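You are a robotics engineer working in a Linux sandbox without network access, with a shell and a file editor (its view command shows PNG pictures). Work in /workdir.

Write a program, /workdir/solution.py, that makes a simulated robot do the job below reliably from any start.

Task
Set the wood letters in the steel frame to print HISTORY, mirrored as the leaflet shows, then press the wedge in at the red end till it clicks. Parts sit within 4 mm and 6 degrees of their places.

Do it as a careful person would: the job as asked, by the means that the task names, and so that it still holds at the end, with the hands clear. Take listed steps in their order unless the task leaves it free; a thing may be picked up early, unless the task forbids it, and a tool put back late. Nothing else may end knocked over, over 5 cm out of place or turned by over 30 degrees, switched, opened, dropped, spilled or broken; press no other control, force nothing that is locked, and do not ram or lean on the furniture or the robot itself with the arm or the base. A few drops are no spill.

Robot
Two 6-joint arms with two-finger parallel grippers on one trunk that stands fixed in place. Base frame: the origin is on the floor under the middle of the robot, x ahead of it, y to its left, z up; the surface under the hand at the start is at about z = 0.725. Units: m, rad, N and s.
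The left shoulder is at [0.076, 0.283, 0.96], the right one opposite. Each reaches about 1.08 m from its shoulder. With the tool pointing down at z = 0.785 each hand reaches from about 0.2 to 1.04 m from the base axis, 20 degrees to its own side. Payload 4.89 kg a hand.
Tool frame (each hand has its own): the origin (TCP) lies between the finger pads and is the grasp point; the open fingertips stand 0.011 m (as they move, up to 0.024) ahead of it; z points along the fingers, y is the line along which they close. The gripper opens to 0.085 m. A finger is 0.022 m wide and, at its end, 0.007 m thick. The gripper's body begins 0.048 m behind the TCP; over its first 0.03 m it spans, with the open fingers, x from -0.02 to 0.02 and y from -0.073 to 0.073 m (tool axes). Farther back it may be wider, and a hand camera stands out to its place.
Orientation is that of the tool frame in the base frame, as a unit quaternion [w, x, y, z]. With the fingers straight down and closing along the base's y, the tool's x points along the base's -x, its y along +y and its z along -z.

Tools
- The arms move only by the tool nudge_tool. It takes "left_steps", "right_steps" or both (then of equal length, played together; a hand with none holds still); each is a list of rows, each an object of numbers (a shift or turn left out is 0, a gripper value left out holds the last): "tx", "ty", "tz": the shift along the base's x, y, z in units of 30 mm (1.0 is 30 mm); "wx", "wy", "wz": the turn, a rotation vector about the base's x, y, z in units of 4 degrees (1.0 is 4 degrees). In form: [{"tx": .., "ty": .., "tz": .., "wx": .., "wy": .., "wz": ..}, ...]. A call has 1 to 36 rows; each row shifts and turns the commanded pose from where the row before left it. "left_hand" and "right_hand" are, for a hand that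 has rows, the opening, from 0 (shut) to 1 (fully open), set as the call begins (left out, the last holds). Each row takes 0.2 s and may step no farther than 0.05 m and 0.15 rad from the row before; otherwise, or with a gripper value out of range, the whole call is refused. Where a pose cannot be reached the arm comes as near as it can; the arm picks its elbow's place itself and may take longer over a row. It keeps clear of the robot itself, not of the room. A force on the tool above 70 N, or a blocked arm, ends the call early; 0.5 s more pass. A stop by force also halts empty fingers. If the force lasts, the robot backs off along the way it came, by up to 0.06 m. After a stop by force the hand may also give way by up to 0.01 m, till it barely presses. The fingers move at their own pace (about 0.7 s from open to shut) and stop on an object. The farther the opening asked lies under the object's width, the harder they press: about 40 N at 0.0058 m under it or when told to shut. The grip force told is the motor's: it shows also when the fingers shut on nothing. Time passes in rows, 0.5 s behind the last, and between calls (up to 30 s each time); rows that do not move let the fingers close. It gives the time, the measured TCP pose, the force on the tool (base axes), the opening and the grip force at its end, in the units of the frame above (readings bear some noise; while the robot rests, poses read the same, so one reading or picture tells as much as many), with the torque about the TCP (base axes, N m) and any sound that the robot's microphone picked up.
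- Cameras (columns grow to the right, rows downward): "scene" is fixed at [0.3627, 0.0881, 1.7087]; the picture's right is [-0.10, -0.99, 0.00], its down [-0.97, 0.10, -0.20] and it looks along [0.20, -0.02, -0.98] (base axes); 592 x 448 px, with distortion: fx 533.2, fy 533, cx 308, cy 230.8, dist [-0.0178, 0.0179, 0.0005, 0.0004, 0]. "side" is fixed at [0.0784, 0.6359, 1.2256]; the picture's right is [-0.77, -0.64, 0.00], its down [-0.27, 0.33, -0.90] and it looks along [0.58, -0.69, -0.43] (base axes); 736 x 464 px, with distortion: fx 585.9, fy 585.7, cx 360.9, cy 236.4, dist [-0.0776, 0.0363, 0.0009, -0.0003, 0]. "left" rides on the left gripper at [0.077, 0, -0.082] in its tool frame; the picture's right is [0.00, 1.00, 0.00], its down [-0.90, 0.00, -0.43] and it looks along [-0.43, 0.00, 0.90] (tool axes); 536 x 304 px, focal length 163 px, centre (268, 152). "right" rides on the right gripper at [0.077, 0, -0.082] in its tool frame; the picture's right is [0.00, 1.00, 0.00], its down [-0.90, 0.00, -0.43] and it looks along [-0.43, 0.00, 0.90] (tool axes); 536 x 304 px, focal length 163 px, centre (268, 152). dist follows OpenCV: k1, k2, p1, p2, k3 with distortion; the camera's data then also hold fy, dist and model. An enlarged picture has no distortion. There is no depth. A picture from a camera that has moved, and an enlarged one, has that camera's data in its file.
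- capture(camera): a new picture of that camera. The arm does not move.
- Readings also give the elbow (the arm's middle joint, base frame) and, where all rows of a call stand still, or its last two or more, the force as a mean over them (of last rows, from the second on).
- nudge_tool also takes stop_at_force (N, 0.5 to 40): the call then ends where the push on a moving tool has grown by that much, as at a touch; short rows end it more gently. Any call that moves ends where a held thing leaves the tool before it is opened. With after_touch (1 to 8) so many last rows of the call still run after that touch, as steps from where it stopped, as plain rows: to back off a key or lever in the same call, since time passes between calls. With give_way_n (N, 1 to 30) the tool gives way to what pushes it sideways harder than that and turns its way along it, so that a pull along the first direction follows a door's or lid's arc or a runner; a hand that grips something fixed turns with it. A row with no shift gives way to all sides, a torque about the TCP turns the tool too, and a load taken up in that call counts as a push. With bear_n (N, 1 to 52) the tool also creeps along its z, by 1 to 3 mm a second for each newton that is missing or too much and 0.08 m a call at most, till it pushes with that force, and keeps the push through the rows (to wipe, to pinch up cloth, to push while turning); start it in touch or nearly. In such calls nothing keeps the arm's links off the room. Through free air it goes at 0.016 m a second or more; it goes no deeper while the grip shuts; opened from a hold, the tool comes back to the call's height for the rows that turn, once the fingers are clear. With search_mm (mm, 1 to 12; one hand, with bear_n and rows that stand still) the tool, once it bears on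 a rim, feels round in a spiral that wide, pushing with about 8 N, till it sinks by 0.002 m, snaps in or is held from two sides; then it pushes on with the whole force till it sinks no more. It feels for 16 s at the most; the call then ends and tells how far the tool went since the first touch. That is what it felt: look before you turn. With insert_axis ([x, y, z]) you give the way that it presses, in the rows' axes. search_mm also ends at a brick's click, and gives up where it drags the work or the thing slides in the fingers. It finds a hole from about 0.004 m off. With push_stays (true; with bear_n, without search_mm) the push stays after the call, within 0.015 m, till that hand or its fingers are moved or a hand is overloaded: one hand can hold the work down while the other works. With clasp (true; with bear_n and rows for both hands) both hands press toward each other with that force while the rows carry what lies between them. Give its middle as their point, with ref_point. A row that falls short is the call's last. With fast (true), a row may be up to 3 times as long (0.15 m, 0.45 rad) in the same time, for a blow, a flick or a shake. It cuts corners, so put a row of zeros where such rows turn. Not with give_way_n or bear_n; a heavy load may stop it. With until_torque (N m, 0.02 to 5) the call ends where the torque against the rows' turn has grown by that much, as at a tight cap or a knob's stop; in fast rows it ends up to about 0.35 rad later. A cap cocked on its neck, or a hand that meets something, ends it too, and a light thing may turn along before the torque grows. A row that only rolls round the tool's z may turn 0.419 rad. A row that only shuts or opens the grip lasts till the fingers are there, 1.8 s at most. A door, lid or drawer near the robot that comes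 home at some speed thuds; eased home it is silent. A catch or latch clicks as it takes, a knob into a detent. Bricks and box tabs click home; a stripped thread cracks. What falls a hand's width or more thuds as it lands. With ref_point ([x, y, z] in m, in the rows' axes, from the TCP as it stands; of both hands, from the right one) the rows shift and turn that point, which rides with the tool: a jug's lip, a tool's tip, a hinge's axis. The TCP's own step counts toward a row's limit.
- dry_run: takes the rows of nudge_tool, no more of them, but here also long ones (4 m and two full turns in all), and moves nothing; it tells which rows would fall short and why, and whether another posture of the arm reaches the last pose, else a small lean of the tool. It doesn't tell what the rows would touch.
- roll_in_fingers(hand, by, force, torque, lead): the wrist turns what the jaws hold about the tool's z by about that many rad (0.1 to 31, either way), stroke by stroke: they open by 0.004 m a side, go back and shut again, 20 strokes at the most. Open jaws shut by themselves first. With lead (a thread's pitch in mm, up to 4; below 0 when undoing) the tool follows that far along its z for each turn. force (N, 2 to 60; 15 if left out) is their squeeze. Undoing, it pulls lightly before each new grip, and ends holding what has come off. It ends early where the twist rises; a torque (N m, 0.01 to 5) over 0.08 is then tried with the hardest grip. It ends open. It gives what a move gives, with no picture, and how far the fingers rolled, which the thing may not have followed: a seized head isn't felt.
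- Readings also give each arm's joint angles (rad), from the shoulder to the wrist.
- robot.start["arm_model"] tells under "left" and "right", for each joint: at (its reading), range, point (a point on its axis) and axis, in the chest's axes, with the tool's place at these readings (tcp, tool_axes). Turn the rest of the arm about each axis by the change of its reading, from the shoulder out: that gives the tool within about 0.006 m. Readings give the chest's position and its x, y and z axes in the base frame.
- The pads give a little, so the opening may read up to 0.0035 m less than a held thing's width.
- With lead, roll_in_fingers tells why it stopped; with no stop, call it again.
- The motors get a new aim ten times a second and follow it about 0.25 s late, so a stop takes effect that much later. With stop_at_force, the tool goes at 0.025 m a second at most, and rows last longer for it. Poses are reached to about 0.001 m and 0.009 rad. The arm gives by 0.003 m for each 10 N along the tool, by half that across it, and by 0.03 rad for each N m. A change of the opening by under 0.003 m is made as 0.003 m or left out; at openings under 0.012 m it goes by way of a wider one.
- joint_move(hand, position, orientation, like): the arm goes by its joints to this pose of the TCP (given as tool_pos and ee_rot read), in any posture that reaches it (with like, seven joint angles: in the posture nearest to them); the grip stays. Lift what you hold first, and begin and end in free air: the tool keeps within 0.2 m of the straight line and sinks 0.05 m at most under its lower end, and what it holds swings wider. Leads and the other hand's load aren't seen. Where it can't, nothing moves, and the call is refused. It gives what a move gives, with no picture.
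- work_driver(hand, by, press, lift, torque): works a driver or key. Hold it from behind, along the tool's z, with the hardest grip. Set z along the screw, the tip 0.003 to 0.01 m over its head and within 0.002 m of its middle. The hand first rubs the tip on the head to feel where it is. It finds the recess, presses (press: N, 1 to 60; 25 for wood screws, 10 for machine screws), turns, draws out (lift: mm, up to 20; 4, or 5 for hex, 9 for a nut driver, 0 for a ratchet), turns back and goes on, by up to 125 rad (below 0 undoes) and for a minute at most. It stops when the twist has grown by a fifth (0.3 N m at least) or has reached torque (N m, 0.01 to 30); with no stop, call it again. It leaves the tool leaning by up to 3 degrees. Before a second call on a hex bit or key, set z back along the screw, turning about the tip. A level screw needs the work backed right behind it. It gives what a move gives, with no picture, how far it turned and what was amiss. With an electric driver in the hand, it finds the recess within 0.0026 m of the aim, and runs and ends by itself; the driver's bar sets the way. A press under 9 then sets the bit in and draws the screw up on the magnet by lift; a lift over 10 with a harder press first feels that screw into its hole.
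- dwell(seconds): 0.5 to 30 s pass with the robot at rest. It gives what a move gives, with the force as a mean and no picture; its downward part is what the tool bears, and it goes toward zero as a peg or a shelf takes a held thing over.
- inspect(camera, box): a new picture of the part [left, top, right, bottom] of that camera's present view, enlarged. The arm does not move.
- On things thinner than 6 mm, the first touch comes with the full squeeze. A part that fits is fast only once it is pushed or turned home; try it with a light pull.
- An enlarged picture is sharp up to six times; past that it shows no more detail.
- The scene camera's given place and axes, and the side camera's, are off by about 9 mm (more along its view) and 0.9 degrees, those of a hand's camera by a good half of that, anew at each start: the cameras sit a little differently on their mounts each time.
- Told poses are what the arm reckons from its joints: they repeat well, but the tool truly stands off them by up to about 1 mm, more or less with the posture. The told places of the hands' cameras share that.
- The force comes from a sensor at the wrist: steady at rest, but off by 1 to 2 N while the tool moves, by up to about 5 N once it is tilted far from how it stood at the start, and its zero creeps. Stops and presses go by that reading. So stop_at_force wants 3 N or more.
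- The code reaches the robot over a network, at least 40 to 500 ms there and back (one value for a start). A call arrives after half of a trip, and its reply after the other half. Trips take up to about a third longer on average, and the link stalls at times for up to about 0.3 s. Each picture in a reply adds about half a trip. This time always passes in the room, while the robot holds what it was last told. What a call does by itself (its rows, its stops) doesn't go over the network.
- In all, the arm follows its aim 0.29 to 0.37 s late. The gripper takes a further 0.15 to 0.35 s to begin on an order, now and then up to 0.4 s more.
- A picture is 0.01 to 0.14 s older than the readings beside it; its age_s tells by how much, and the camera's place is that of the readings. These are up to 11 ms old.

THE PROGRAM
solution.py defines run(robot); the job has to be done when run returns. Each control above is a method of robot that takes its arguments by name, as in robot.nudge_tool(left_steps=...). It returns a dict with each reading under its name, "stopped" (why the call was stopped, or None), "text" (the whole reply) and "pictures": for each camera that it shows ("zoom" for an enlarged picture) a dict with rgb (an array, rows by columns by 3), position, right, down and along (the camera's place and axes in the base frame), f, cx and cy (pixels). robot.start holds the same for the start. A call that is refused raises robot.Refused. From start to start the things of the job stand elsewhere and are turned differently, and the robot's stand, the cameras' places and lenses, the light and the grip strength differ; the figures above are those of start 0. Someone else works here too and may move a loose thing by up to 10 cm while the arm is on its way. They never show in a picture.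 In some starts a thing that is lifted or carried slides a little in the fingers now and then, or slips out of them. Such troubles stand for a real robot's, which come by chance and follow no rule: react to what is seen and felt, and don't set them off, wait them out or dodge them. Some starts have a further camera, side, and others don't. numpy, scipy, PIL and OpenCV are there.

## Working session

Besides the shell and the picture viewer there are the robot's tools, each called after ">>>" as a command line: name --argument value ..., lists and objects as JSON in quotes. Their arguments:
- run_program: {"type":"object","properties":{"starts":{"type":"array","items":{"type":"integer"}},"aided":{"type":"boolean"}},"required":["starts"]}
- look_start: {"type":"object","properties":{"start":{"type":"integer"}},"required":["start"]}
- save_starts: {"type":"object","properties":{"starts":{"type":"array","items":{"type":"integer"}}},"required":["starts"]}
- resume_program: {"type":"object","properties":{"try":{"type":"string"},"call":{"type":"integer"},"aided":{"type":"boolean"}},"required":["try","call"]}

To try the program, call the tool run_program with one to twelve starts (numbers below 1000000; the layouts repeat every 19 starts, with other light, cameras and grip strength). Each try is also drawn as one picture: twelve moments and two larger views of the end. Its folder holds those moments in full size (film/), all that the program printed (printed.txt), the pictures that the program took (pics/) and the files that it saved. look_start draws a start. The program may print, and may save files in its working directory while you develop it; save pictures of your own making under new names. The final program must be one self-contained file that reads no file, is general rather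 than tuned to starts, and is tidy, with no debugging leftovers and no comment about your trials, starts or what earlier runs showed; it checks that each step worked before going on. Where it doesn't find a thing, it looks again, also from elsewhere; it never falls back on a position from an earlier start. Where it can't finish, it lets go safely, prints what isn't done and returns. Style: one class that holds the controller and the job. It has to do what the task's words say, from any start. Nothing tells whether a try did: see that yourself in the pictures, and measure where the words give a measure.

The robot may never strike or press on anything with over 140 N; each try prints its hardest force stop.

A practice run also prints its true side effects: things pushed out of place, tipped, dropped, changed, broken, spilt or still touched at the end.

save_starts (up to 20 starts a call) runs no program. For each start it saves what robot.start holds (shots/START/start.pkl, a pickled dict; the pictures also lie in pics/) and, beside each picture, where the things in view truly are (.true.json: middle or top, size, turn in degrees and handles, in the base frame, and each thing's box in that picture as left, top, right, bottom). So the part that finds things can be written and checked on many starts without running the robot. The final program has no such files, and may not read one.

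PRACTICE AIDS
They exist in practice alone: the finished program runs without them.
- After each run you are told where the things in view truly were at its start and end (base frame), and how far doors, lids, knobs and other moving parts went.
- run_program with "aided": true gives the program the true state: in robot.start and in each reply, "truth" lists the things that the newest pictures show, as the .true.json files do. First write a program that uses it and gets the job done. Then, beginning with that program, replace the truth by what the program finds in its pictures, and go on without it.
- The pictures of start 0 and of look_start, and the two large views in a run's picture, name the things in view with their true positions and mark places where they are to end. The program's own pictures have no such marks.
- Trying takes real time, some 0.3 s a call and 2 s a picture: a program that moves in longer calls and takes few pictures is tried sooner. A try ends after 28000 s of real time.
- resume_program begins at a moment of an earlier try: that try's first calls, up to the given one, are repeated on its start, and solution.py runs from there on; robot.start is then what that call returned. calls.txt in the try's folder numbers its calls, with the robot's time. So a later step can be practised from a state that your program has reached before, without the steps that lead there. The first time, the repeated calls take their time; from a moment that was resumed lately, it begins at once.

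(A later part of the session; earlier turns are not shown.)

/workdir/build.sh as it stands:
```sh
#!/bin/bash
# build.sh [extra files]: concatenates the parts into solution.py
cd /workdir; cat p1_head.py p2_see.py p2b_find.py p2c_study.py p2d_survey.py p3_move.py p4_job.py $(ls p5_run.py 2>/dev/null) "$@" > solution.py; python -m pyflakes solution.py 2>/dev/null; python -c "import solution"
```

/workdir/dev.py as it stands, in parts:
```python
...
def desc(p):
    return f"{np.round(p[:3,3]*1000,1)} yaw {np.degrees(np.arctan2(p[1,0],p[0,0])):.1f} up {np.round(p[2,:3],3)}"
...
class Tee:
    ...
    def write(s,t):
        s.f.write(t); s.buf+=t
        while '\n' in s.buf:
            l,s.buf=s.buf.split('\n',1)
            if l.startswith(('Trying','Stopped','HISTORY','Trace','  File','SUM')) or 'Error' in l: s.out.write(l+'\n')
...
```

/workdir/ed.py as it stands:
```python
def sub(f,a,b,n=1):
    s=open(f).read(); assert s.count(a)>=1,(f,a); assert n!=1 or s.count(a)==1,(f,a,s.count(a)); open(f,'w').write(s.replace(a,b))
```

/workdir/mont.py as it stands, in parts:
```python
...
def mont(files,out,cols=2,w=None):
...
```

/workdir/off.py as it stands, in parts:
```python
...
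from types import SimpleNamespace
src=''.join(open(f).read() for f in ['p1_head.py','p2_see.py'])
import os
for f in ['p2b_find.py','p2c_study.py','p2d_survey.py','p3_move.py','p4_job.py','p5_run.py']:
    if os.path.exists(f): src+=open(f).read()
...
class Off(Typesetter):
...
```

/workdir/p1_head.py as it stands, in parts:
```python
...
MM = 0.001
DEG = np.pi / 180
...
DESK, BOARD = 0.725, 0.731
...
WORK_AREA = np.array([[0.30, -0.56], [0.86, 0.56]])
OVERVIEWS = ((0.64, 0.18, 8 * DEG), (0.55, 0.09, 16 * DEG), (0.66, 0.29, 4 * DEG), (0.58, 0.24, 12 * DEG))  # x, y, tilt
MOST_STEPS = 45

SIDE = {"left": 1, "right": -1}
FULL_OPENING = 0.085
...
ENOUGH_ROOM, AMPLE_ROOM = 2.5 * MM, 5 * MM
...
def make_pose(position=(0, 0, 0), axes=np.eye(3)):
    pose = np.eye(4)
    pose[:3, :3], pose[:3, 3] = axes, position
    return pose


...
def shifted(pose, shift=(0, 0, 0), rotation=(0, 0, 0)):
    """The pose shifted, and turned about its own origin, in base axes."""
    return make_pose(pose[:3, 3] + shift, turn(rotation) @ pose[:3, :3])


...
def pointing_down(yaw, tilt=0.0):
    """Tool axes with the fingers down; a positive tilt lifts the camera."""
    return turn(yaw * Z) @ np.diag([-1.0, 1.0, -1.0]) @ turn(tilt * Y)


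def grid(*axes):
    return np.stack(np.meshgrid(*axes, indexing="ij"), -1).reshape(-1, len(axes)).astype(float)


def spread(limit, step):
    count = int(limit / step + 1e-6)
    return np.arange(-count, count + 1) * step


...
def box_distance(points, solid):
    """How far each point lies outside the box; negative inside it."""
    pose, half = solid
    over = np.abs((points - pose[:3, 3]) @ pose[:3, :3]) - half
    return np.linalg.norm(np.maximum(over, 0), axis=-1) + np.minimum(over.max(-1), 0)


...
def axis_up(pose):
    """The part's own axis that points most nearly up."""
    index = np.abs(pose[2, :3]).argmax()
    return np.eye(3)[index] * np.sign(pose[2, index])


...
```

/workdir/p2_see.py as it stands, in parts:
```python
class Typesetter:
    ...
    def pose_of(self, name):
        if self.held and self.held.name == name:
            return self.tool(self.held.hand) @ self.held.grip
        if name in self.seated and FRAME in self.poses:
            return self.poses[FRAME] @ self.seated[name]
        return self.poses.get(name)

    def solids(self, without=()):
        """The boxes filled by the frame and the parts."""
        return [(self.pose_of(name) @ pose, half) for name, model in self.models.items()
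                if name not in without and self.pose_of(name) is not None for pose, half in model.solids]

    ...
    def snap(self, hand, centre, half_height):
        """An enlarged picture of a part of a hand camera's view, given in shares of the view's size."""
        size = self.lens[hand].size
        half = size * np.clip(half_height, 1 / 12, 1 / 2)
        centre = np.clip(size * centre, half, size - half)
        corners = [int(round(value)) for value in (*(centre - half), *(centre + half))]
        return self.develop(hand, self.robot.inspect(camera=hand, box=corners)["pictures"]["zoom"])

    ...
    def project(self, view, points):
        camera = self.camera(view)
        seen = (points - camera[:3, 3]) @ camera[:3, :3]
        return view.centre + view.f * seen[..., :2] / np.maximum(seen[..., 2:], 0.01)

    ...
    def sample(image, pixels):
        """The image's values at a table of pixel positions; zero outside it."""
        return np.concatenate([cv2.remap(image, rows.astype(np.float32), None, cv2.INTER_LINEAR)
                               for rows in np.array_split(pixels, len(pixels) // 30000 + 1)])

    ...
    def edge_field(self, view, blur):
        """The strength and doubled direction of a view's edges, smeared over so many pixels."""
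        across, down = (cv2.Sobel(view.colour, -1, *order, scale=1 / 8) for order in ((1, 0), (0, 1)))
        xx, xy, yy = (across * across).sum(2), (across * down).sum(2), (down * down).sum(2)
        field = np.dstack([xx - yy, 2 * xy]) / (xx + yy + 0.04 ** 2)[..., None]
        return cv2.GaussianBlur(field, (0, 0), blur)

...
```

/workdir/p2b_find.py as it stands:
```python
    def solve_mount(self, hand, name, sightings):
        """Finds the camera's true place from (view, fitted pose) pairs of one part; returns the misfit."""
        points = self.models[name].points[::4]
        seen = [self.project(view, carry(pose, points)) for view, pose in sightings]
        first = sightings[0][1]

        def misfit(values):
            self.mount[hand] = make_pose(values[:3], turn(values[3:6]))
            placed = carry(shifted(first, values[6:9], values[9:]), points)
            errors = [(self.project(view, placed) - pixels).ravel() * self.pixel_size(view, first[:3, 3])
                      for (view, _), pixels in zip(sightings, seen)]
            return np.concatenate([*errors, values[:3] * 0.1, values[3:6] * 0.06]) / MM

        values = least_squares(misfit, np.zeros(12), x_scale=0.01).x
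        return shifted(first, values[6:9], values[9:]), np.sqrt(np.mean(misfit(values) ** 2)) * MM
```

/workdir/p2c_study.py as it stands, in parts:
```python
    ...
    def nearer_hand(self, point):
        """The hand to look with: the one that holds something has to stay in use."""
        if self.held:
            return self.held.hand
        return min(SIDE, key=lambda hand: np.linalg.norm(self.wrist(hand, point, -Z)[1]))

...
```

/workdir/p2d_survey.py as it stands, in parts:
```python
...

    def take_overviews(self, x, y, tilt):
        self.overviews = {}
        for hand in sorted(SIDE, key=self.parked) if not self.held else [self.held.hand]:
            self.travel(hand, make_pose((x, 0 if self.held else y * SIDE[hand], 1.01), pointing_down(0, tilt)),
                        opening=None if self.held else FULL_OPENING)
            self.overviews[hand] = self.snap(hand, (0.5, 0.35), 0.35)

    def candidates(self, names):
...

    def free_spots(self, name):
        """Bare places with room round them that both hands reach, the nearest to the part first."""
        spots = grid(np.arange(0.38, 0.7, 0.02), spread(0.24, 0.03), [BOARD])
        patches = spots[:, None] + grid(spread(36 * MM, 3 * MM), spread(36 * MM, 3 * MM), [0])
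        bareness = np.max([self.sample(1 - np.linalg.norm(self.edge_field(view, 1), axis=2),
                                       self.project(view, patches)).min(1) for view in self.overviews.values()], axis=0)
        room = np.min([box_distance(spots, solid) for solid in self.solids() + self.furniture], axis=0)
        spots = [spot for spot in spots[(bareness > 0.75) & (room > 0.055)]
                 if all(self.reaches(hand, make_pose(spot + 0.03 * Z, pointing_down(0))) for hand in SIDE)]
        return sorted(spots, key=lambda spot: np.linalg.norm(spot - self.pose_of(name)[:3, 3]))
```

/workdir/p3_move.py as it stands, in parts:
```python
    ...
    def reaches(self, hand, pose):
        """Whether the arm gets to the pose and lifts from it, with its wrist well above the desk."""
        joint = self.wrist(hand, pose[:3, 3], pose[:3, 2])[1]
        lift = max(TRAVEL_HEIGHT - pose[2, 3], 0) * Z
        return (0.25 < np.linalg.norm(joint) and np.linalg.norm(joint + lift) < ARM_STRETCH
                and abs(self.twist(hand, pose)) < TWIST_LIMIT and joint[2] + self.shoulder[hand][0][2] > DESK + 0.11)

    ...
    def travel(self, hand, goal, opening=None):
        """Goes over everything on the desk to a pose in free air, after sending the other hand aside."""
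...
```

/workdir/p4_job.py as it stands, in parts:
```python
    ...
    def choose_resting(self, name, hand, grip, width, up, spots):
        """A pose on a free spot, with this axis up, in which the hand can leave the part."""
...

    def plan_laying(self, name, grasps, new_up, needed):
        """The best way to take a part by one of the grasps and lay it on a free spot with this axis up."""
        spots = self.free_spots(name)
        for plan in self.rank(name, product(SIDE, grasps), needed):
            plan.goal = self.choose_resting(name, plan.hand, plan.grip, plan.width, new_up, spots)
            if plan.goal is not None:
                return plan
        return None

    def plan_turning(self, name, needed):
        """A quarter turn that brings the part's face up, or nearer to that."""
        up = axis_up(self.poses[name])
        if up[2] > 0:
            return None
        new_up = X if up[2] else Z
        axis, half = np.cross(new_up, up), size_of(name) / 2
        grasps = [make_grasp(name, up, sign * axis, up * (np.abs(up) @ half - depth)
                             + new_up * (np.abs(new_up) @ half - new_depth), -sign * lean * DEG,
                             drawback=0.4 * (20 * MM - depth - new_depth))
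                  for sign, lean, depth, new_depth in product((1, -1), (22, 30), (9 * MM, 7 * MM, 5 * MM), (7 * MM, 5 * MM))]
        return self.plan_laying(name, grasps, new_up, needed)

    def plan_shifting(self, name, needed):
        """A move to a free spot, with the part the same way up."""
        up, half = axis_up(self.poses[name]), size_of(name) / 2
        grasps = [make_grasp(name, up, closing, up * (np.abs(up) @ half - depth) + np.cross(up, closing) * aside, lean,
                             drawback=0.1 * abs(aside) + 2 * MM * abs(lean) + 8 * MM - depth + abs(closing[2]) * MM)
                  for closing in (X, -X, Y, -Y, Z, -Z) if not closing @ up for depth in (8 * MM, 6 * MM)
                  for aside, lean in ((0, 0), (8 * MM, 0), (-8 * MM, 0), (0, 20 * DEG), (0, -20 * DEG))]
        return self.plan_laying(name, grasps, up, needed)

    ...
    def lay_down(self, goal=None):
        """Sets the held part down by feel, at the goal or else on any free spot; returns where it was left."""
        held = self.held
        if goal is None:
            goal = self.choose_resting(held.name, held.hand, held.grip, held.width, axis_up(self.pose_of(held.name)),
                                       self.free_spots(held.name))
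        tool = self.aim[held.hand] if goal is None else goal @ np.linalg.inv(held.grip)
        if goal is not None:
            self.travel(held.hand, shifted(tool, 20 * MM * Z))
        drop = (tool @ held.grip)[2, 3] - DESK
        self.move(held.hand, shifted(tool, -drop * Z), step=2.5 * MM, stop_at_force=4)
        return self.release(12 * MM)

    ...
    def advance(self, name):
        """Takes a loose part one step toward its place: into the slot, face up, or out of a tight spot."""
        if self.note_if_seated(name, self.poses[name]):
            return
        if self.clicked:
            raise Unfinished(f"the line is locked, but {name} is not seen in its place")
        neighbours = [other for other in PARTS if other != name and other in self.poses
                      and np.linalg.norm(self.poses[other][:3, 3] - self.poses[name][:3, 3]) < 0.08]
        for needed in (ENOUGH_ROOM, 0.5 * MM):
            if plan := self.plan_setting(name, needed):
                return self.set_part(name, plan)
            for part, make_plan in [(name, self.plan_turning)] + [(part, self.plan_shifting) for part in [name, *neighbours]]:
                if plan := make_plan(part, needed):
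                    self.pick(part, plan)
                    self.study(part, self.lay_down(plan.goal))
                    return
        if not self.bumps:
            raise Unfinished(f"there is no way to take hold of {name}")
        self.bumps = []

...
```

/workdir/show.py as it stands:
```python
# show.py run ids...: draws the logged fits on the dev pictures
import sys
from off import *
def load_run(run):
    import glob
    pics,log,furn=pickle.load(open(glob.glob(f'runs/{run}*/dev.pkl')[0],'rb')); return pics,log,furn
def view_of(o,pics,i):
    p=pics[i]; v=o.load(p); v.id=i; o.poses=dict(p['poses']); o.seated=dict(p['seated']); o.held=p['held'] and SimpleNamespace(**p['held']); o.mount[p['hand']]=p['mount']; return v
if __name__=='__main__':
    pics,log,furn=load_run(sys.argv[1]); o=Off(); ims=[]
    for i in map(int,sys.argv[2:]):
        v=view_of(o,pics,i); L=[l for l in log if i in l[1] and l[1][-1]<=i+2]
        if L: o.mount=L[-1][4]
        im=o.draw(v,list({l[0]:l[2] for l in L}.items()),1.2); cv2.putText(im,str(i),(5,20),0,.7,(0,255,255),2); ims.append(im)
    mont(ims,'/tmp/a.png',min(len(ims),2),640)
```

>>> run_program --starts '[74,75,59,68]'

```text
start 74: the program ran to its end; ended at 191 s after 77 calls; force stops 0; side effects: none; picture: runs/017_start74/film.png
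truly, at the start (base frame, m): steel type frame middle [0.552, 0.0, 0.738], turned -90.0 degrees; wood letter h middle [0.465, 0.18, 0.741], turned 155.0 degrees; wood letter i middle [0.459, -0.153, 0.734], turned -169.0 degrees; wood letter s middle [0.6, -0.25, 0.743], turned -95.0 degrees; wood letter t middle [0.661, 0.17, 0.74], turned 143.0 degrees; wood letter o middle [0.6, 0.246, 0.743], turned 0.0 degrees; wood letter r middle [0.518, 0.247, 0.743], turned 90.0 degrees; wood letter y middle [0.602, -0.182, 0.743], turned 180.0 degrees; red locking wedge middle [0.533, -0.213, 0.741], turned 93.0 degrees; pocket diary middle [0.727, 0.376, 0.733], turned -75.0 degrees; disc player play key middle [0.881, 0.235, 0.765], slid to -0.0 (shut 0.0, open 0.002); in tray middle [0.57, -0.462, 0.747], turned -90.0 degrees; folded glasses middle [0.93, 0.355, 0.787], turned -60.0 degrees; blue folder middle [0.865, -0.439, 0.986], turned -89.0 degrees; stack of papers middle [0.865, -0.436, 0.973], turned -90.0 degrees; black folder middle [0.867, -0.434, 0.96], turned -90.0 degrees
truly, at the end (base frame, m): steel type frame middle [0.552, 0.0, 0.738], turned -90.0 degrees; wood letter h middle [0.552, -0.099, 0.747], turned 90.0 degrees; wood letter i middle [0.459, -0.153, 0.734], turned -169.0 degrees; wood letter s middle [0.6, -0.25, 0.743], turned -95.0 degrees; wood letter t middle [0.661, 0.17, 0.74], turned 143.0 degrees; wood letter o middle [0.6, 0.246, 0.743], turned 0.0 degrees; wood letter r middle [0.518, 0.247, 0.743], turned 90.0 degrees; wood letter y middle [0.602, -0.182, 0.743], turned 180.0 degrees; red locking wedge middle [0.533, -0.213, 0.741], turned 93.0 degrees; in tray middle [0.57, -0.462, 0.747], turned -90.0 degrees; computer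 mouse middle [0.415, 0.745, 0.746], turned -40.0 degrees; mouse mat middle [0.4, 0.735, 0.726], turned -58.0 degrees; pocket diary middle [0.727, 0.376, 0.733], turned -75.0 degrees
truly, parts that move: disc player play key slides from 0 (shut) to 2 (open) mm: -0 at the start, -0 to -0 on the way, -0 at the end; disc player lid turns from 0 (shut) to 75 (open) degrees: -0 at the start, -0 to -0 on the way, -0 at the end
Stopped: there is no way to take hold of I. Not done: I is not set, S is not set, T is not set, O is not set, R is not set, Y is not set, wedge is not set, the wedge is not locked.
SUM cpu 39

start 75: the program ran to its end; ended at 530 s after 253 calls; force stops 0; side effects: none; picture: runs/017_start75/film.png
truly, at the start (base frame, m): steel type frame middle [0.507, 0.049, 0.738], turned 2.0 degrees; wood letter h middle [0.564, 0.174, 0.743], turned -4.0 degrees; wood letter i middle [0.518, -0.18, 0.743], turned -90.0 degrees; wood letter s middle [0.6, -0.25, 0.743], turned -95.0 degrees; wood letter t middle [0.677, 0.145, 0.737], turned 68.0 degrees; wood letter o middle [0.6, 0.246, 0.743], turned 0.0 degrees; wood letter r middle [0.518, 0.247, 0.743], turned 90.0 degrees; wood letter y middle [0.602, -0.182, 0.743], turned 180.0 degrees; red locking wedge middle [0.477, -0.305, 0.735], turned -105.0 degrees; stack of papers middle [0.865, -0.436, 0.973], turned -90.0 degrees; black folder middle [0.867, -0.434, 0.96], turned -90.0 degrees; stack of papers middle [0.865, -0.436, 0.947], turned -91.0 degrees; black folder middle [0.865, -0.435, 0.933], turned -91.0 degrees; blue folder middle [0.865, -0.439, 0.986], turned -89.0 degrees; stack of papers middle [0.863, -0.437, 0.885], turned -90.0 degrees; stack of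 papers middle [0.866, -0.438, 0.875], turned -91.0 degrees
truly, at the end (base frame, m): steel type frame middle [0.507, 0.048, 0.738], turned 2.0 degrees; wood letter h middle [0.607, 0.052, 0.747], turned 2.0 degrees; wood letter i middle [0.582, 0.051, 0.747], turned -178.0 degrees; wood letter s middle [0.561, 0.05, 0.747], turned -178.0 degrees; wood letter t middle [0.536, 0.05, 0.747], turned 2.0 degrees; wood letter o middle [0.506, 0.048, 0.747], turned 2.0 degrees; wood letter r middle [0.474, 0.047, 0.747], turned 2.0 degrees; wood letter y middle [0.444, 0.046, 0.747], turned 3.0 degrees; red locking wedge middle [0.418, 0.045, 0.745], turned -177.0 degrees; in tray middle [0.57, -0.462, 0.747], turned -90.0 degrees; computer mouse middle [0.415, 0.745, 0.746], turned -40.0 degrees; mouse mat middle [0.4, 0.735, 0.726], turned -58.0 degrees; pocket diary middle [0.72, 0.374, 0.733], turned -81.0 degrees
truly, parts that move: disc player play key slides from 0 (shut) to 2 (open) mm: -0 at the start, -0 to -0 on the way, -0 at the end; disc player lid turns from 0 (shut) to 75 (open) degrees: -0 at the start, -0 to -0 on the way, -0 at the end
Trying again: the fingers did not get hold of T.
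HISTORY is set and the wedge has clicked home.
SUM cpu 121

start 59: the program ran to its end; ended at 436 s after 209 calls; force stops 0; side effects: none; picture: runs/017_start59/film.png
truly, at the start (base frame, m): steel type frame middle [0.551, 0.014, 0.738], turned 20.0 degrees; wood letter h middle [0.487, 0.184, 0.743], turned 103.0 degrees; wood letter i middle [0.55, -0.103, 0.743], turned -103.0 degrees; wood letter s middle [0.6, -0.25, 0.743], turned -95.0 degrees; wood letter t middle [0.661, 0.15, 0.737], turned -6.0 degrees; wood letter o middle [0.633, 0.248, 0.743], turned -42.0 degrees; wood letter r middle [0.538, 0.244, 0.743], turned 8.0 degrees; wood letter y middle [0.602, -0.182, 0.743], turned 180.0 degrees; red locking wedge middle [0.54, -0.24, 0.741], turned -34.0 degrees; in tray middle [0.57, -0.462, 0.747], turned -90.0 degrees; pocket diary middle [0.703, 0.424, 0.733], turned -79.0 degrees; wood type board middle [0.56, 0.0, 0.728], turned -90.0 degrees; disc player play key middle [0.881, 0.235, 0.765], slid to -0.0 (shut 0.0, open 0.002); folded glasses middle [0.93, 0.355, 0.787], turned -60.0 degrees; stack of papers middle [0.866, -0.436, 0.973], turned -90.0 degrees; blue folder middle [0.865, -0.439, 0.986], turned -89.0 degrees
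truly, at the end (base frame, m): steel type frame middle [0.552, 0.014, 0.738], turned 20.0 degrees; wood letter h middle [0.645, 0.047, 0.747], turned -160.0 degrees; wood letter i middle [0.622, 0.039, 0.747], turned -160.0 degrees; wood letter s middle [0.602, 0.032, 0.747], turned -160.0 degrees; wood letter t middle [0.579, 0.023, 0.747], turned 20.0 degrees; wood letter o middle [0.55, 0.014, 0.747], turned 20.0 degrees; wood letter r middle [0.52, 0.003, 0.747], turned 20.0 degrees; wood letter y middle [0.492, -0.007, 0.747], turned 20.0 degrees; red locking wedge middle [0.468, -0.016, 0.745], turned 20.0 degrees; in tray middle [0.57, -0.462, 0.747], turned -90.0 degrees; computer mouse middle [0.415, 0.745, 0.746], turned -40.0 degrees; mouse mat middle [0.4, 0.735, 0.726], turned -58.0 degrees; pocket diary middle [0.703, 0.424, 0.733], turned -79.0 degrees
truly, parts that move: disc player play key slides from 0 (shut) to 2 (open) mm: -0 at the start, -0 to -0 on the way, -0 at the end; disc player lid turns from 0 (shut) to 75 (open) degrees: -0 at the start, -0 to -0 on the way, -0 at the end
HISTORY is set and the wedge has clicked home.
SUM cpu 106

start 68: the program ran to its end; ended at 353 s after 186 calls; force stops 0; side effects: none; picture: runs/017_start68/film.png
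truly, at the start (base frame, m): steel type frame middle [0.524, -0.012, 0.738], turned -176.0 degrees; wood letter h middle [0.498, 0.18, 0.743], turned -88.0 degrees; wood letter i middle [0.468, -0.152, 0.741], turned -98.0 degrees; wood letter s middle [0.6, -0.25, 0.743], turned -95.0 degrees; wood letter t middle [0.673, 0.137, 0.737], turned 102.0 degrees; wood letter o middle [0.626, 0.278, 0.743], turned 19.0 degrees; wood letter r middle [0.518, 0.247, 0.743], turned 90.0 degrees; wood letter y middle [0.602, -0.182, 0.743], turned 180.0 degrees; red locking wedge middle [0.544, -0.235, 0.741], turned -146.0 degrees; blue folder middle [0.865, -0.439, 0.986], turned -89.0 degrees; stack of papers middle [0.865, -0.436, 0.973], turned -90.0 degrees; black folder middle [0.867, -0.434, 0.96], turned -90.0 degrees; stack of papers middle [0.865, -0.436, 0.947], turned -91.0 degrees; black folder middle [0.865, -0.435, 0.933], turned -91.0 degrees; stack of papers middle [0.863, -0.437, 0.885], turned -90.0 degrees; stack of papers middle [0.866, -0.438, 0.875], turned -91.0 degrees
truly, at the end (base frame, m): steel type frame middle [0.524, -0.012, 0.738], turned -176.0 degrees; wood letter h middle [0.425, -0.019, 0.747], turned -176.0 degrees; wood letter i middle [0.45, -0.017, 0.747], turned -176.0 degrees; wood letter s middle [0.471, -0.016, 0.747], turned -176.0 degrees; wood letter t middle [0.496, -0.014, 0.747], turned -176.0 degrees; wood letter o middle [0.526, -0.011, 0.747], turned -176.0 degrees; wood letter r middle [0.558, -0.009, 0.747], turned -176.0 degrees; wood letter y middle [0.588, -0.007, 0.747], turned -176.0 degrees; red locking wedge middle [0.613, -0.006, 0.745], turned -176.0 degrees; in tray middle [0.57, -0.462, 0.747],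 turned -90.0 degrees; computer mouse middle [0.415, 0.745, 0.746], turned -40.0 degrees; mouse mat middle [0.4, 0.735, 0.726], turned -58.0 degrees; pocket diary middle [0.691, 0.358, 0.733], turned -89.0 degrees
truly, parts that move: disc player play key slides from 0 (shut) to 2 (open) mm: -0 at the start, -0 to -0 on the way, -0 at the end; disc player lid turns from 0 (shut) to 75 (open) degrees: -0 at the start, -0 to -0 on the way, -0 at the end
HISTORY is set and the wedge has clicked home.
SUM cpu 33
```

```bash
cd /workdir; tail -40 runs/017_start74/log.txt | cut -c1-170; grep -n -B22 -A8 "Trying" runs/017_start75/log.txt | cut -c1-190
```

```text
  #45 t=104 r x9 {'right_hand': 1.0} -> [599.8, -251.8, 820.0] F[-0.1, 0.3, 1.5] w85.2 
    search(0.3s) S v[19] 0.86 [ 600.4 -250.3  741.8] yaw 85.3 up [-0.004  0.002  1.   ]
  #47 t=108 r x7 {'right_hand': 1.0} -> [510.8, -15.7, 820.2] F[0.1, 0.0, 0.5] w85.2 
    search(0.3s) I v[20] 0.26 [520.6 -15.  751.7] yaw 1.5 up [0.218 0.098 0.971]
  #49 t=110 r x1 {'right_hand': 1.0} -> [510.7, -42.7, 820.4] F[0.0, 1.3, 0.4] w85.2 
    search(0.3s) I v[21] 0.26 [520.8 -41.7 751.5] yaw 1.9 up [0.226 0.118 0.967]
IDENTIFY ['wedge'] [ 532. -215.  741.]
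  #51 t=117 r x13 {'right_hand': 1.0} -> [531.6, -215.5, 820.8] F[0.3, 0.4, 1.0] w85.2 
  #53 t=121 r x15 {'right_hand': 1.0} -> [531.6, -215.7, 820.7] F[-0.1, 0.6, 0.2] w85.2 
  #55 t=126 r x15 {'right_hand': 1.0} -> [531.7, -215.9, 820.6] F[0.2, 0.8, 0.0] w85.2 
    search(1.5s) wedge v[22, 23, 24] 0.76 [ 533.2 -213.1  742.4] yaw -86.5 up [-0.007  0.001  1.   ]
    search(3.2s) wedge v[22, 23, 24] 0.53 [ 533.6 -213.1  747.8] yaw -86.5 up [-0.01   0.017 -1.   ]
IDENTIFY ['I'] [ 462. -154.  741.]
  #57 t=141 r x31 {'right_hand': 1.0} -> [463.6, -153.7, 821.1] F[0.4, 0.2, 0.4] w85.2 
  #59 t=146 r x15 {'right_hand': 1.0} -> [463.8, -153.9, 821.1] F[0.8, -0.1, 0.0] w85.2 
  #61 t=150 r x15 {'right_hand': 1.0} -> [463.2, -153.9, 821.1] F[1.0, -0.1, 0.3] w85.2 
    search(2.0s) I v[25, 26, 27] 0.30 [ 462.1 -152.4  733.8] yaw -168.8 up [0.009 0.002 1.   ]
    search(2.9s) I v[25, 26, 27] 0.74 [ 461.1 -152.5  734.5] yaw -173.0 up [ 1.    -0.002 -0.023]
PICK H left merit 4.4 opening 54 width 40 
  #63 t=160 r x14 {} -> [399.8, -479.4, 949.9] F[0.0, 1.0, 0.5] w85.2 
  #64 t=162 l x9 {'left_hand': 0.635} -> [451.1, 179.9, 814.1] F[1.2, 0.8, 0.7] w54.4 
    fit H v[28] 0.83 [465.5 180.1 740.3] yaw 155.5 up [-0.183 -0.083  0.98 ]
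    fit H v[16, 28] 0.79 [465.3 180.1 740.5] yaw 155.4 up [-0.178 -0.082  0.981]
  #66 t=166 l x12 {'stop_at_force': 8} -> [460.9, 180.0, 762.7] F[1.5, 0.6, 0.7] w54.4 
  #67 t=169 l x1 {'left_hand': 0.0} -> [460.8, 180.8, 762.9] F[0.4, 0.9, 1.6] w40.0 
  #68 t=170 l x4 {} -> [460.5, 180.8, 814.6] F[1.2, 0.8, -0.6] w40.0 
  #69 t=174 l x10 {} -> [551.0, -156.9, 814.8] F[0.2, 0.4, -0.5] w40.0 
    search(0.1s) H v[29] 0.62 [ 551.7 -157.   791.5] yaw -90.1 up [-0.027  0.011  1.   ]
    grip change [-0.1  0.5 -0.5] [-0.   1.5  0. ]
    fit frame v[29] 0.48 [552.3  -7.8 732.3] yaw -89.7 up [0.    0.008 1.   ]
  #71 t=176 l x4 {} -> [551.6, -96.3, 800.9] F[0.1, -0.1, -0.2] w40.0 
  #72 t=178 l x8 {'stop_at_force': 14} -> [551.5, -96.4, 771.1] F[0.2, 0.6, 0.2] w40.0 
  #73 t=180 l x3 {'stop_at_force': 8} -> [551.5, -98.4, 771.2] F[0.1, 2.4, 0.4] w40.0 
  #74 t=182 l x1 {'left_hand': 0.553} -> [551.4, -98.4, 771.2] F[-0.1, 0.7, 0.5] w46.8 
  #75 t=183 l x3 {} -> [551.0, -97.6, 814.6] F[-0.1, 0.4, -0.6] w46.8 
    search(0.0s) H v[30] 0.62 [551.7 -99.9 745.1] yaw -89.3 up [ 0.005 -0.001  1.   ]
    seat H True [ 0.8 -1.  -1.4] [-0.5 -0.3  0.4]
Stopped: there is no way to take hold of I. Not done: I is not set, S is not set, T is not set, O is not set, R is not set, Y is not set, wedge is not set, the wedge is n
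  #77 t=190 l x16 {} -> [398.8, 479.6, 948.3] F[0.0, 0.4, 0.3] w46.8 
SUM cpu 39
116-    seat S True [ 1.3  0.1 -1.7] [ 0.4 -1.1  1.2]
117-PICK T left merit 3.8 opening 54 width 40 
118-  #94 t=183 r x15 {} -> [400.3, -480.5, 950.0] F[0.5, -0.3, -0.3] w46.8 
119-  #95 t=187 l x12 {'left_hand': 0.635} -> [676.7, 144.6, 814.7] F[-0.2, 0.3, 1.2] w53.6 
120-    fit T v[33] 0.84 [677.  143.8 736.1] yaw 67.6 up [-0.003 -0.001  1.   ]
121-    fit T v[16, 33] 0.76 [677.1 143.7 735.8] yaw 67.5 up [-0.006 -0.017  1.   ]
122-  #97 t=190 l x13 {'stop_at_force': 8} -> [677.0, 144.1, 760.6] F[-0.3, -0.3, 1.6] w53.6 
123-  #98 t=192 l x1 {'left_hand': 0.0} -> [677.0, 144.1, 760.8] F[-0.2, -0.3, 1.7] w0.0 
124-  #99 t=194 l x1 {'left_hand': 0.635} -> [677.0, 144.1, 760.8] F[0.0, -0.4, 1.6] w54.0 
125-  #100 t=195 l x4 {} -> [676.5, 144.5, 815.1] F[-0.5, -0.7, 0.7] w54.0 
126-  #101 t=198 l x10 {'left_hand': 1.0} -> [677.7, 142.9, 815.1] F[-0.5, 0.1, 0.7] w85.2 
127-    search(0.3s) T v[34] 0.09 [665.4 130.3 729.8] yaw 92.0 up [ 0.192 -0.218  0.957]
128-IDENTIFY ['T'] [677. 144. 735.]
129-  #103 t=202 l x15 {'left_hand': 1.0} -> [677.6, 143.2, 815.1] F[-0.4, -1.2, 0.9] w85.2 
130-  #105 t=206 l x15 {'left_hand': 1.0} -> [677.5, 143.1, 815.2] F[0.3, -0.5, 0.4] w85.2 
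131-  #107 t=210 l x15 {'left_hand': 1.0} -> [677.4, 143.3, 815.3] F[0.4, -0.8, 1.6] w85.2 
132-    search(2.1s) T v[35, 36, 37] 0.15 [634.5 111.9 733.8] yaw -179.4 up [ 0.257 -0.033  0.966]
133-    search(5.5s) T v[35, 36, 37] 0.24 [640.2 164.  744.9] yaw 90.7 up [ 0.052  0.953 -0.298]
134-    search(7.2s) T v[35, 36, 37] 0.18 [660.9 180.5 734.8] yaw 0.6 up [ 0.832 -0.012  0.555]
135-    search(22.4s) T v[35, 36, 37] 0.23 [636.6 132.5 743.8] yaw -41.9 up [ 0.982 -0.121 -0.147]
136-    search(6.9s) T v[35, 36, 37] 0.26 [660.7 135.4 733.9] yaw 179.2 up [-0.877 -0.004  0.481]
137-    search(23.6s) T v[35, 36, 37] 0.28 [636.  144.8 739.8] yaw -69.8 up [ 0.809 -0.522 -0.27 ]
138:Trying again: the fingers did not get hold of T.
139-  #109 t=245 l x17 {'left_hand': 1.0} -> [639.8, 179.3, 1011.1] F[0.8, -0.8, 0.1] w85.2 
140-  #111 t=249 l x10 {} -> [400.3, 478.7, 951.1] F[-0.5, -0.8, 0.7] w85.2 
141-  #112 t=252 r x10 {'right_hand': 1.0} -> [640.6, -179.7, 1009.8] F[0.4, -0.2, 0.6] w85.2 
142-  #114 t=258 r x10 {} -> [400.0, -480.7, 949.5] F[0.6, -0.3, -0.3] w85.2 
143-  #115 t=261 l x14 {'left_hand': 1.0} -> [687.8, 43.3, 822.0] F[-0.3, -0.3, 1.5] w85.2 
144-    search(0.3s) T v[40] 0.83 [691.9  45.7 735.4] yaw 59.4 up [-0.01 -0.    1.  ]
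145-PICK T left merit 3.7 opening 54 width 40 
146-  #117 t=265 l x10 {'left_hand': 0.635} -> [692.6, 45.6, 816.3] F[-0.2, -1.0, 1.2] w54.0 
```

View /workdir/runs/017_start74/film.png

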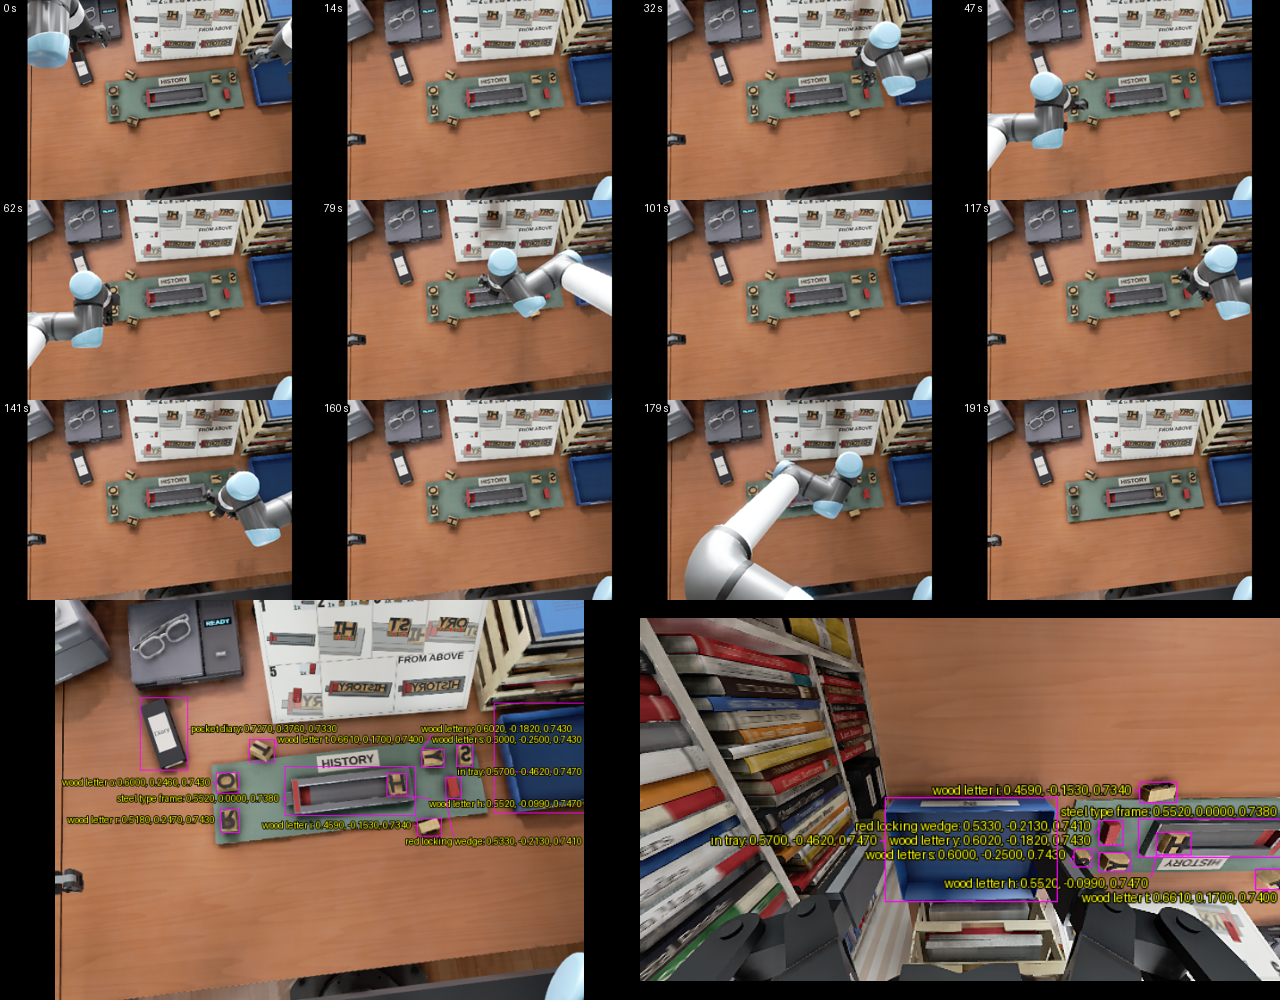

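```bash
cd /workdir && cat > g1.py <<'EOF'
from show import *
pics,log,furn=load_run('017_start74'); o=Off(); o.furniture=furn
V={}
for i in (2,3): v=view_of(o,pics,i); V[v.hand]=v
v=view_of(o,pics,30); o.overviews=V; o.mount={h:m.copy() for h,m in log[-1][4].items()}
print({k:desc(p) for k,p in o.poses.items()})
sp=o.free_spots('I'); print(len(sp),np.round(sp[:8],2))
spots = grid(np.arange(0.38, 0.7, 0.02), spread(0.24, 0.03), [BOARD])
patches = spots[:, None] + grid(spread(36 * MM, 3 * MM), spread(36 * MM, 3 * MM), [0])
for vv in V.values():
    b=o.sample(1 - np.linalg.norm(o.edge_field(vv, 1), axis=2),o.project(vv, patches)).min(1)
    print((b.reshape(16,-1)*99).astype(int))
r0=o.rank
def rk(n,op,need):
    r=r0(n,op,need); print('rank',len(r)); return r
o.rank=rk
print(o.plan_turning('I',ENOUGH_ROOM))
mont([V['left'].rgb[:,:,::-1],V['right'].rgb[:,:,::-1]],'/tmp/a.png',2,700)
EOF
python g1.py
```

```text
{'Y': '[ 602.3 -182.3  741.9] yaw -179.9 up [ 0.009 -0.001  1.   ]', 'R': '[518.1 247.1 741.5] yaw 90.2 up [0.002 0.006 1.   ]', 'frame': '[552.3  -7.8 732.3] yaw -89.7 up [0.    0.008 1.   ]', 'T': '[660.6 170.1 738.7] yaw 142.8 up [0.156 0.113 0.981]', 'O': '[599.9 245.9 742.3] yaw 0.2 up [-0.002  0.002  1.   ]', 'S': '[ 600.4 -250.3  741.8] yaw 85.3 up [-0.004  0.002  1.   ]', 'wedge': '[ 533.2 -213.1  742.4] yaw -86.5 up [-0.007  0.001  1.   ]', 'I': '[ 461.1 -152.5  734.5] yaw -173.0 up [ 1.    -0.002 -0.023]'}
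0 []
[[ 0  0  0  0  0  0  0  0  0  0  0  0  0  0  0  0  0]
 [ 0  0  0  0  0  0  0  0  0  0  0  0  0  0  0  0  0]
 [ 0  0  0  0  0  0  0  0  0  0  0  0  0  0  0  0  0]
 [ 0  0  0  0  0  0  0  0  0  0  0  0  0  0  0  0  0]
 [ 0  0  0  0  6 10 10 10 10 11 10  9  9  4  4  4  8]
 [ 0  0  0  0  4  6  6  6  6  7  8  7  7  4  4  4 10]
 [ 0  0  0  6  6  7  7  7  7  7  6  4  4  4  4  4  7]
 [ 0  0  0  4  4  8 12 12 12  9  6  4  4 14 28 10 10]
 [ 0  0  0  4  4  7 11 11 13 10  2  2  2 11 75 10 10]
 [ 0  0  0  4  4  5  4  4  4  4  4  4  4 11 45 10  8]
 [ 0  0  0  4  4  5  5  5  6  5  4  4  4 11 45 10  9]
 [ 0  0  5  9  9  4  4  4  4  4  2  2  2 11 17 10  7]
 [ 0  0  5  5  5  5  4  4  4  4  4  9 10  8  8  8  8]
 [ 0  0  6  6  6  7  7  7  7  7  7  8  7  7  7  8  9]
 [ 0  0  8  8  8  8  8  8  8  8  8 10 10  7  7  7  9]
 [ 0  3  3  3  3  3  3  3  3  3  3  3  3  5  8  9 14]]
[[ 0  0  0  0  0  0  0  0  0  0  0  0  0  0  0  0  0]
 [ 0  0  0  0  0  0  0  0  0  0  0  0  0  0  0  0  0]
 [ 0  0  0  0  0  0  0  0  0  0  0  0  0  0  0  0  0]
 [ 0  0  0  0  0  0  0  0  0  0  0  0  0  0  0  0  0]
 [ 6  6  4  3  3  8  8  8  8  8  8  7  6  0  0  0  0]
 [ 5  5  5  5  5  9  9  9  9  9  9 11  5  0  0  0  0]
 [ 4  4  4  3  3  6  6  6  6  7  5  3  3  0  0  0  0]
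 [ 3  3  3  5  5 11 10 10  9  9  4  2  2  4  0  0  0]
 [ 3  3  3  5  5  6  7 12  9  9  4  2  2  4  0  0  0]
 [ 4  4  4  5  5  5  5  8 10 11  5  2  2  4  0  0  0]
 [ 5  5  5  6  6  4  4  4  5  5  5  2  2  4  0  0  0]
 [ 7  4  4  4  6  6  6  5  5  5  5  3  3  5 21  0  0]
 [ 7  6  6  6  8  4  4  4  4  4  4  8  8  8  9  0  0]
 [ 7  6  6  6 12 10 10  5  5  5 10 11 11  5  5  0  0]
 [ 9  9  8  8  8  8  9  9  9  8  8  9 10  7  5  0  0]
 [ 3  3  4  4  5  4  4  4  5  5  5  7  8  8  5  0  0]]
rank 16
None
```

View /tmp/a.png

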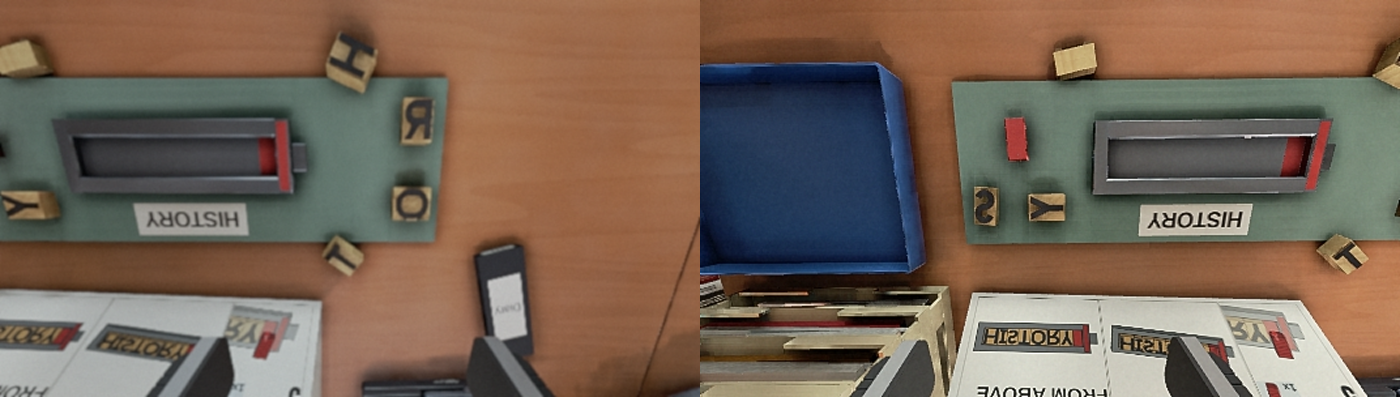

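```bash
cd /workdir && python - <<'EOF'
from ed import sub
s=open('p2d_survey.py').read()
a=s.index('    def free_spots')
s=s[:a]+'''    def free_spots(self, name):
        """Looks for bare places with room round them that both hands reach; the nearest to the part come first."""
        start = self.pose_of(name)[:3, 3]
        view = self.overlook(self.nearer_hand(start), *NEAR_OVERVIEW)
        spots = grid(np.arange(0.36, 0.66, 0.02), spread(0.24, 0.03), [BOARD])
        patches = spots[:, None] + grid(spread(36 * MM, 2 * MM), spread(36 * MM, 2 * MM), [0])
        bareness = self.sample(1 - np.linalg.norm(self.edge_field(view, 1), axis=2), self.project(view, patches)).min(1)
        room = np.min([box_distance(spots, solid) for solid in self.solids() + self.furniture], axis=0)
        spots = [spot for spot in spots[(bareness > 0.65) & (room > 0.055)]
                 if all(self.reaches(hand, make_pose(spot + 0.03 * Z, pointing_down(0))) for hand in SIDE)]
        return sorted(spots, key=lambda spot: np.linalg.norm(spot - start))

'''
open('p2d_survey.py','w').write(s)
sub('p2d_survey.py','''    def take_overviews(self, x, y, tilt):
        self.overviews = {}
        for hand in sorted(SIDE, key=self.parked) if not self.held else [self.held.hand]:
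            self.travel(hand, make_pose((x, 0 if self.held else y * SIDE[hand], 1.01), pointing_down(0, tilt)),
                        opening=None if self.held else FULL_OPENING)
            self.overviews[hand] = self.snap(hand, (0.5, 0.35), 0.35)
''','''    def overlook(self, hand, x, y, tilt):
        """A picture of much of the desk, from high above it."""
        self.travel(hand, make_pose((x, y * SIDE[hand], 1.01), pointing_down(0, tilt)),
                    opening=None if self.held else FULL_OPENING)
        return self.snap(hand, (0.5, 0.35), 0.35)

    def take_overviews(self, x, y, tilt):
        hands = [self.held.hand] if self.held else sorted(SIDE, key=self.parked)
        self.overviews = {hand: self.overlook(hand, x, 0 if self.held else y, tilt) for hand in hands}
''')
sub('p1_head.py','''OVERVIEWS = ((0.64, 0.18, 8 * DEG), (0.55, 0.09, 16 * DEG), (0.66, 0.29, 4 * DEG), (0.58, 0.24, 12 * DEG))  # x, y, tilt
''','''# Where a hand stands to look over the desk: x, y to its own side, and tilt.
OVERVIEWS = ((0.64, 0.18, 8 * DEG), (0.55, 0.09, 16 * DEG), (0.66, 0.29, 4 * DEG), (0.58, 0.24, 12 * DEG))
NEAR_OVERVIEW = (0.53, 0.03, 8 * DEG)
''')
sub('p4_job.py','''    def plan_laying(self, name, grasps, new_up, needed):
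        """The best way to take a part by one of the grasps and lay it on a free spot with this axis up."""
        spots = self.free_spots(name)
''','''    def plan_laying(self, name, grasps, new_up, needed, spots):
        """The best way to take a part by one of the grasps and lay it on one of the spots with this axis up."""
''')
sub('p4_job.py','def plan_turning(self, name, needed):','def plan_turning(self, name, needed, spots):')
sub('p4_job.py','def plan_shifting(self, name, needed):','def plan_shifting(self, name, needed, spots):')
sub('p4_job.py','return self.plan_laying(name, grasps, new_up, needed)','return self.plan_laying(name, grasps, new_up, needed, spots)')
sub('p4_job.py','return self.plan_laying(name, grasps, up, needed)','return self.plan_laying(name, grasps, up, needed, spots)')
sub('p4_job.py','''            for part, make_plan in [(name, self.plan_turning)] + [(part, self.plan_shifting) for part in [name, *neighbours]]:
                if plan := make_plan(part, needed):
''','''            spots = self.free_spots(name)
            for part, make_plan in [(name, self.plan_turning), *product([name, *neighbours], [self.plan_shifting])]:
                if plan := make_plan(part, needed, spots):
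''')
sub('p4_job.py','''            goal = self.choose_resting(held.name, held.hand, held.grip, held.width, axis_up(self.pose_of(held.name)),
                                       self.free_spots(held.name))
        tool = self.aim[held.hand] if goal is None else goal @ np.linalg.inv(held.grip)
        if goal is not None:
            self.travel(held.hand, shifted(tool, 20 * MM * Z))
''','''            last, up = self.aim[held.hand], axis_up(self.pose_of(held.name))
            goal = self.choose_resting(held.name, held.hand, held.grip, held.width, up, self.free_spots(held.name))
        tool = last if goal is None else goal @ np.linalg.inv(held.grip)
        self.travel(held.hand, shifted(tool, 20 * MM * Z))
''')
EOF
grep -n "def lay_down" -A14 p4_job.py
```

```text
144:    def lay_down(self, goal=None):
145-        """Sets the held part down by feel, at the goal or else on any free spot; returns where it was left."""
146-        held = self.held
147-        if goal is None:
148-            last, up = self.aim[held.hand], axis_up(self.pose_of(held.name))
149-            goal = self.choose_resting(held.name, held.hand, held.grip, held.width, up, self.free_spots(held.name))
150-        tool = last if goal is None else goal @ np.linalg.inv(held.grip)
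151-        self.travel(held.hand, shifted(tool, 20 * MM * Z))
152-        drop = (tool @ held.grip)[2, 3] - DESK
153-        self.move(held.hand, shifted(tool, -drop * Z), step=2.5 * MM, stop_at_force=4)
154-        return self.release(12 * MM)
155-
156-    def insert(self):
157-        """Lowers the held part into the slot, a little way off its neighbour, and slides it up to it."""
158-        name, hand = self.held.name, self.held.hand
```

```bash
cd /workdir && ./build.sh dev.py && python show.py 017_start74 29 30 && grep -h "search\|fit" runs/017_start{75,59,68}/log.txt | sed -E 's/search\([0-9.]+s\)/search/' | awk '{ if ($1=="search"||$1=="fit") {n=$2; for(i=3;i<=NF;i++) if ($i ~ /^0\.[0-9][0-9]$/) {a[n]=a[n]" "$i; break}} } END {for (k in a) print k, a[k]}'
```

```text
wedge  0.44 0.62 0.67 0.62 0.43 0.66 0.71 0.68 0.65 0.49 0.76 0.68 0.65 0.72 0.61 0.70 0.53 0.78 0.72 0.72 0.74 0.44 0.64 0.51 0.72 0.67 0.71 0.70 0.49
O  0.83 0.83 0.84 0.72 0.84 0.82 0.84 0.83 0.83 0.83 0.10 0.10 0.13 0.37 0.15 0.38 0.15 0.28 0.16 0.32 0.16 0.29 0.16 0.34 0.81 0.85 0.84 0.80 0.82 0.83 0.79 0.77 0.83 0.87 0.83 0.79 0.83 0.81 0.86 0.81 0.77 0.83 0.72 0.81 0.82
R  0.82 0.85 0.83 0.77 0.83 0.78 0.84 0.79 0.77 0.81 0.74 0.80 0.81 0.80 0.80 0.83 0.83 0.84 0.71 0.75 0.76 0.81 0.78 0.83 0.85 0.81 0.77 0.79 0.74 0.74 0.76
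S  0.81 0.82 0.82 0.69 0.73 0.81 0.79 0.79 0.80 0.80 0.85 0.84 0.82 0.78 0.81 0.80 0.77 0.75 0.83 0.86 0.84 0.63 0.76 0.73 0.74 0.74
T  0.81 0.84 0.76 0.09 0.15 0.24 0.18 0.23 0.26 0.28 0.83 0.84 0.82 0.77 0.84 0.80 0.81 0.80 0.82 0.81 0.82 0.82 0.80 0.79 0.80 0.76 0.71 0.75 0.83 0.87 0.83 0.79 0.77 0.80 0.78 0.78
H  0.82 0.82 0.70 0.79 0.83 0.72 0.79 0.78 0.78 0.79 0.84 0.88 0.85 0.79 0.84 0.81 0.79 0.84 0.85 0.82 0.85 0.81 0.86 0.81 0.76 0.81 0.85 0.73 0.73 0.82 0.85 0.82 0.75 0.80 0.79 0.82 0.59 0.71 0.66 0.74 0.78 0.78
frame  0.66 0.51 0.59 0.63 0.63 0.69 0.58 0.60 0.53 0.58 0.65 0.52 0.58 0.63 0.52 0.58 0.68 0.69 0.67 0.52 0.59 0.63 0.57 0.48 0.54 0.50 0.51 0.60 0.66 0.54 0.46 0.50 0.66 0.71 0.67 0.49 0.50 0.65 0.66 0.51 0.65 0.70 0.68 0.46 0.68 0.70 0.60 0.52 0.57 0.67 0.66 0.51 0.44 0.60
I  0.76 0.82 0.79 0.70 0.73 0.67 0.78 0.80 0.79 0.80 0.84 0.84 0.86 0.72 0.74 0.80 0.73 0.71 0.82 0.86 0.86 0.70 0.73 0.73 0.66 0.67
Y  0.79 0.74 0.77 0.78 0.73 0.76 0.82 0.80 0.73 0.63 0.81 0.81 0.81 0.70 0.82 0.84 0.84 0.73 0.79 0.78 0.79 0.83 0.82 0.81 0.83 0.78 0.71 0.77 0.77 0.74 0.79
```

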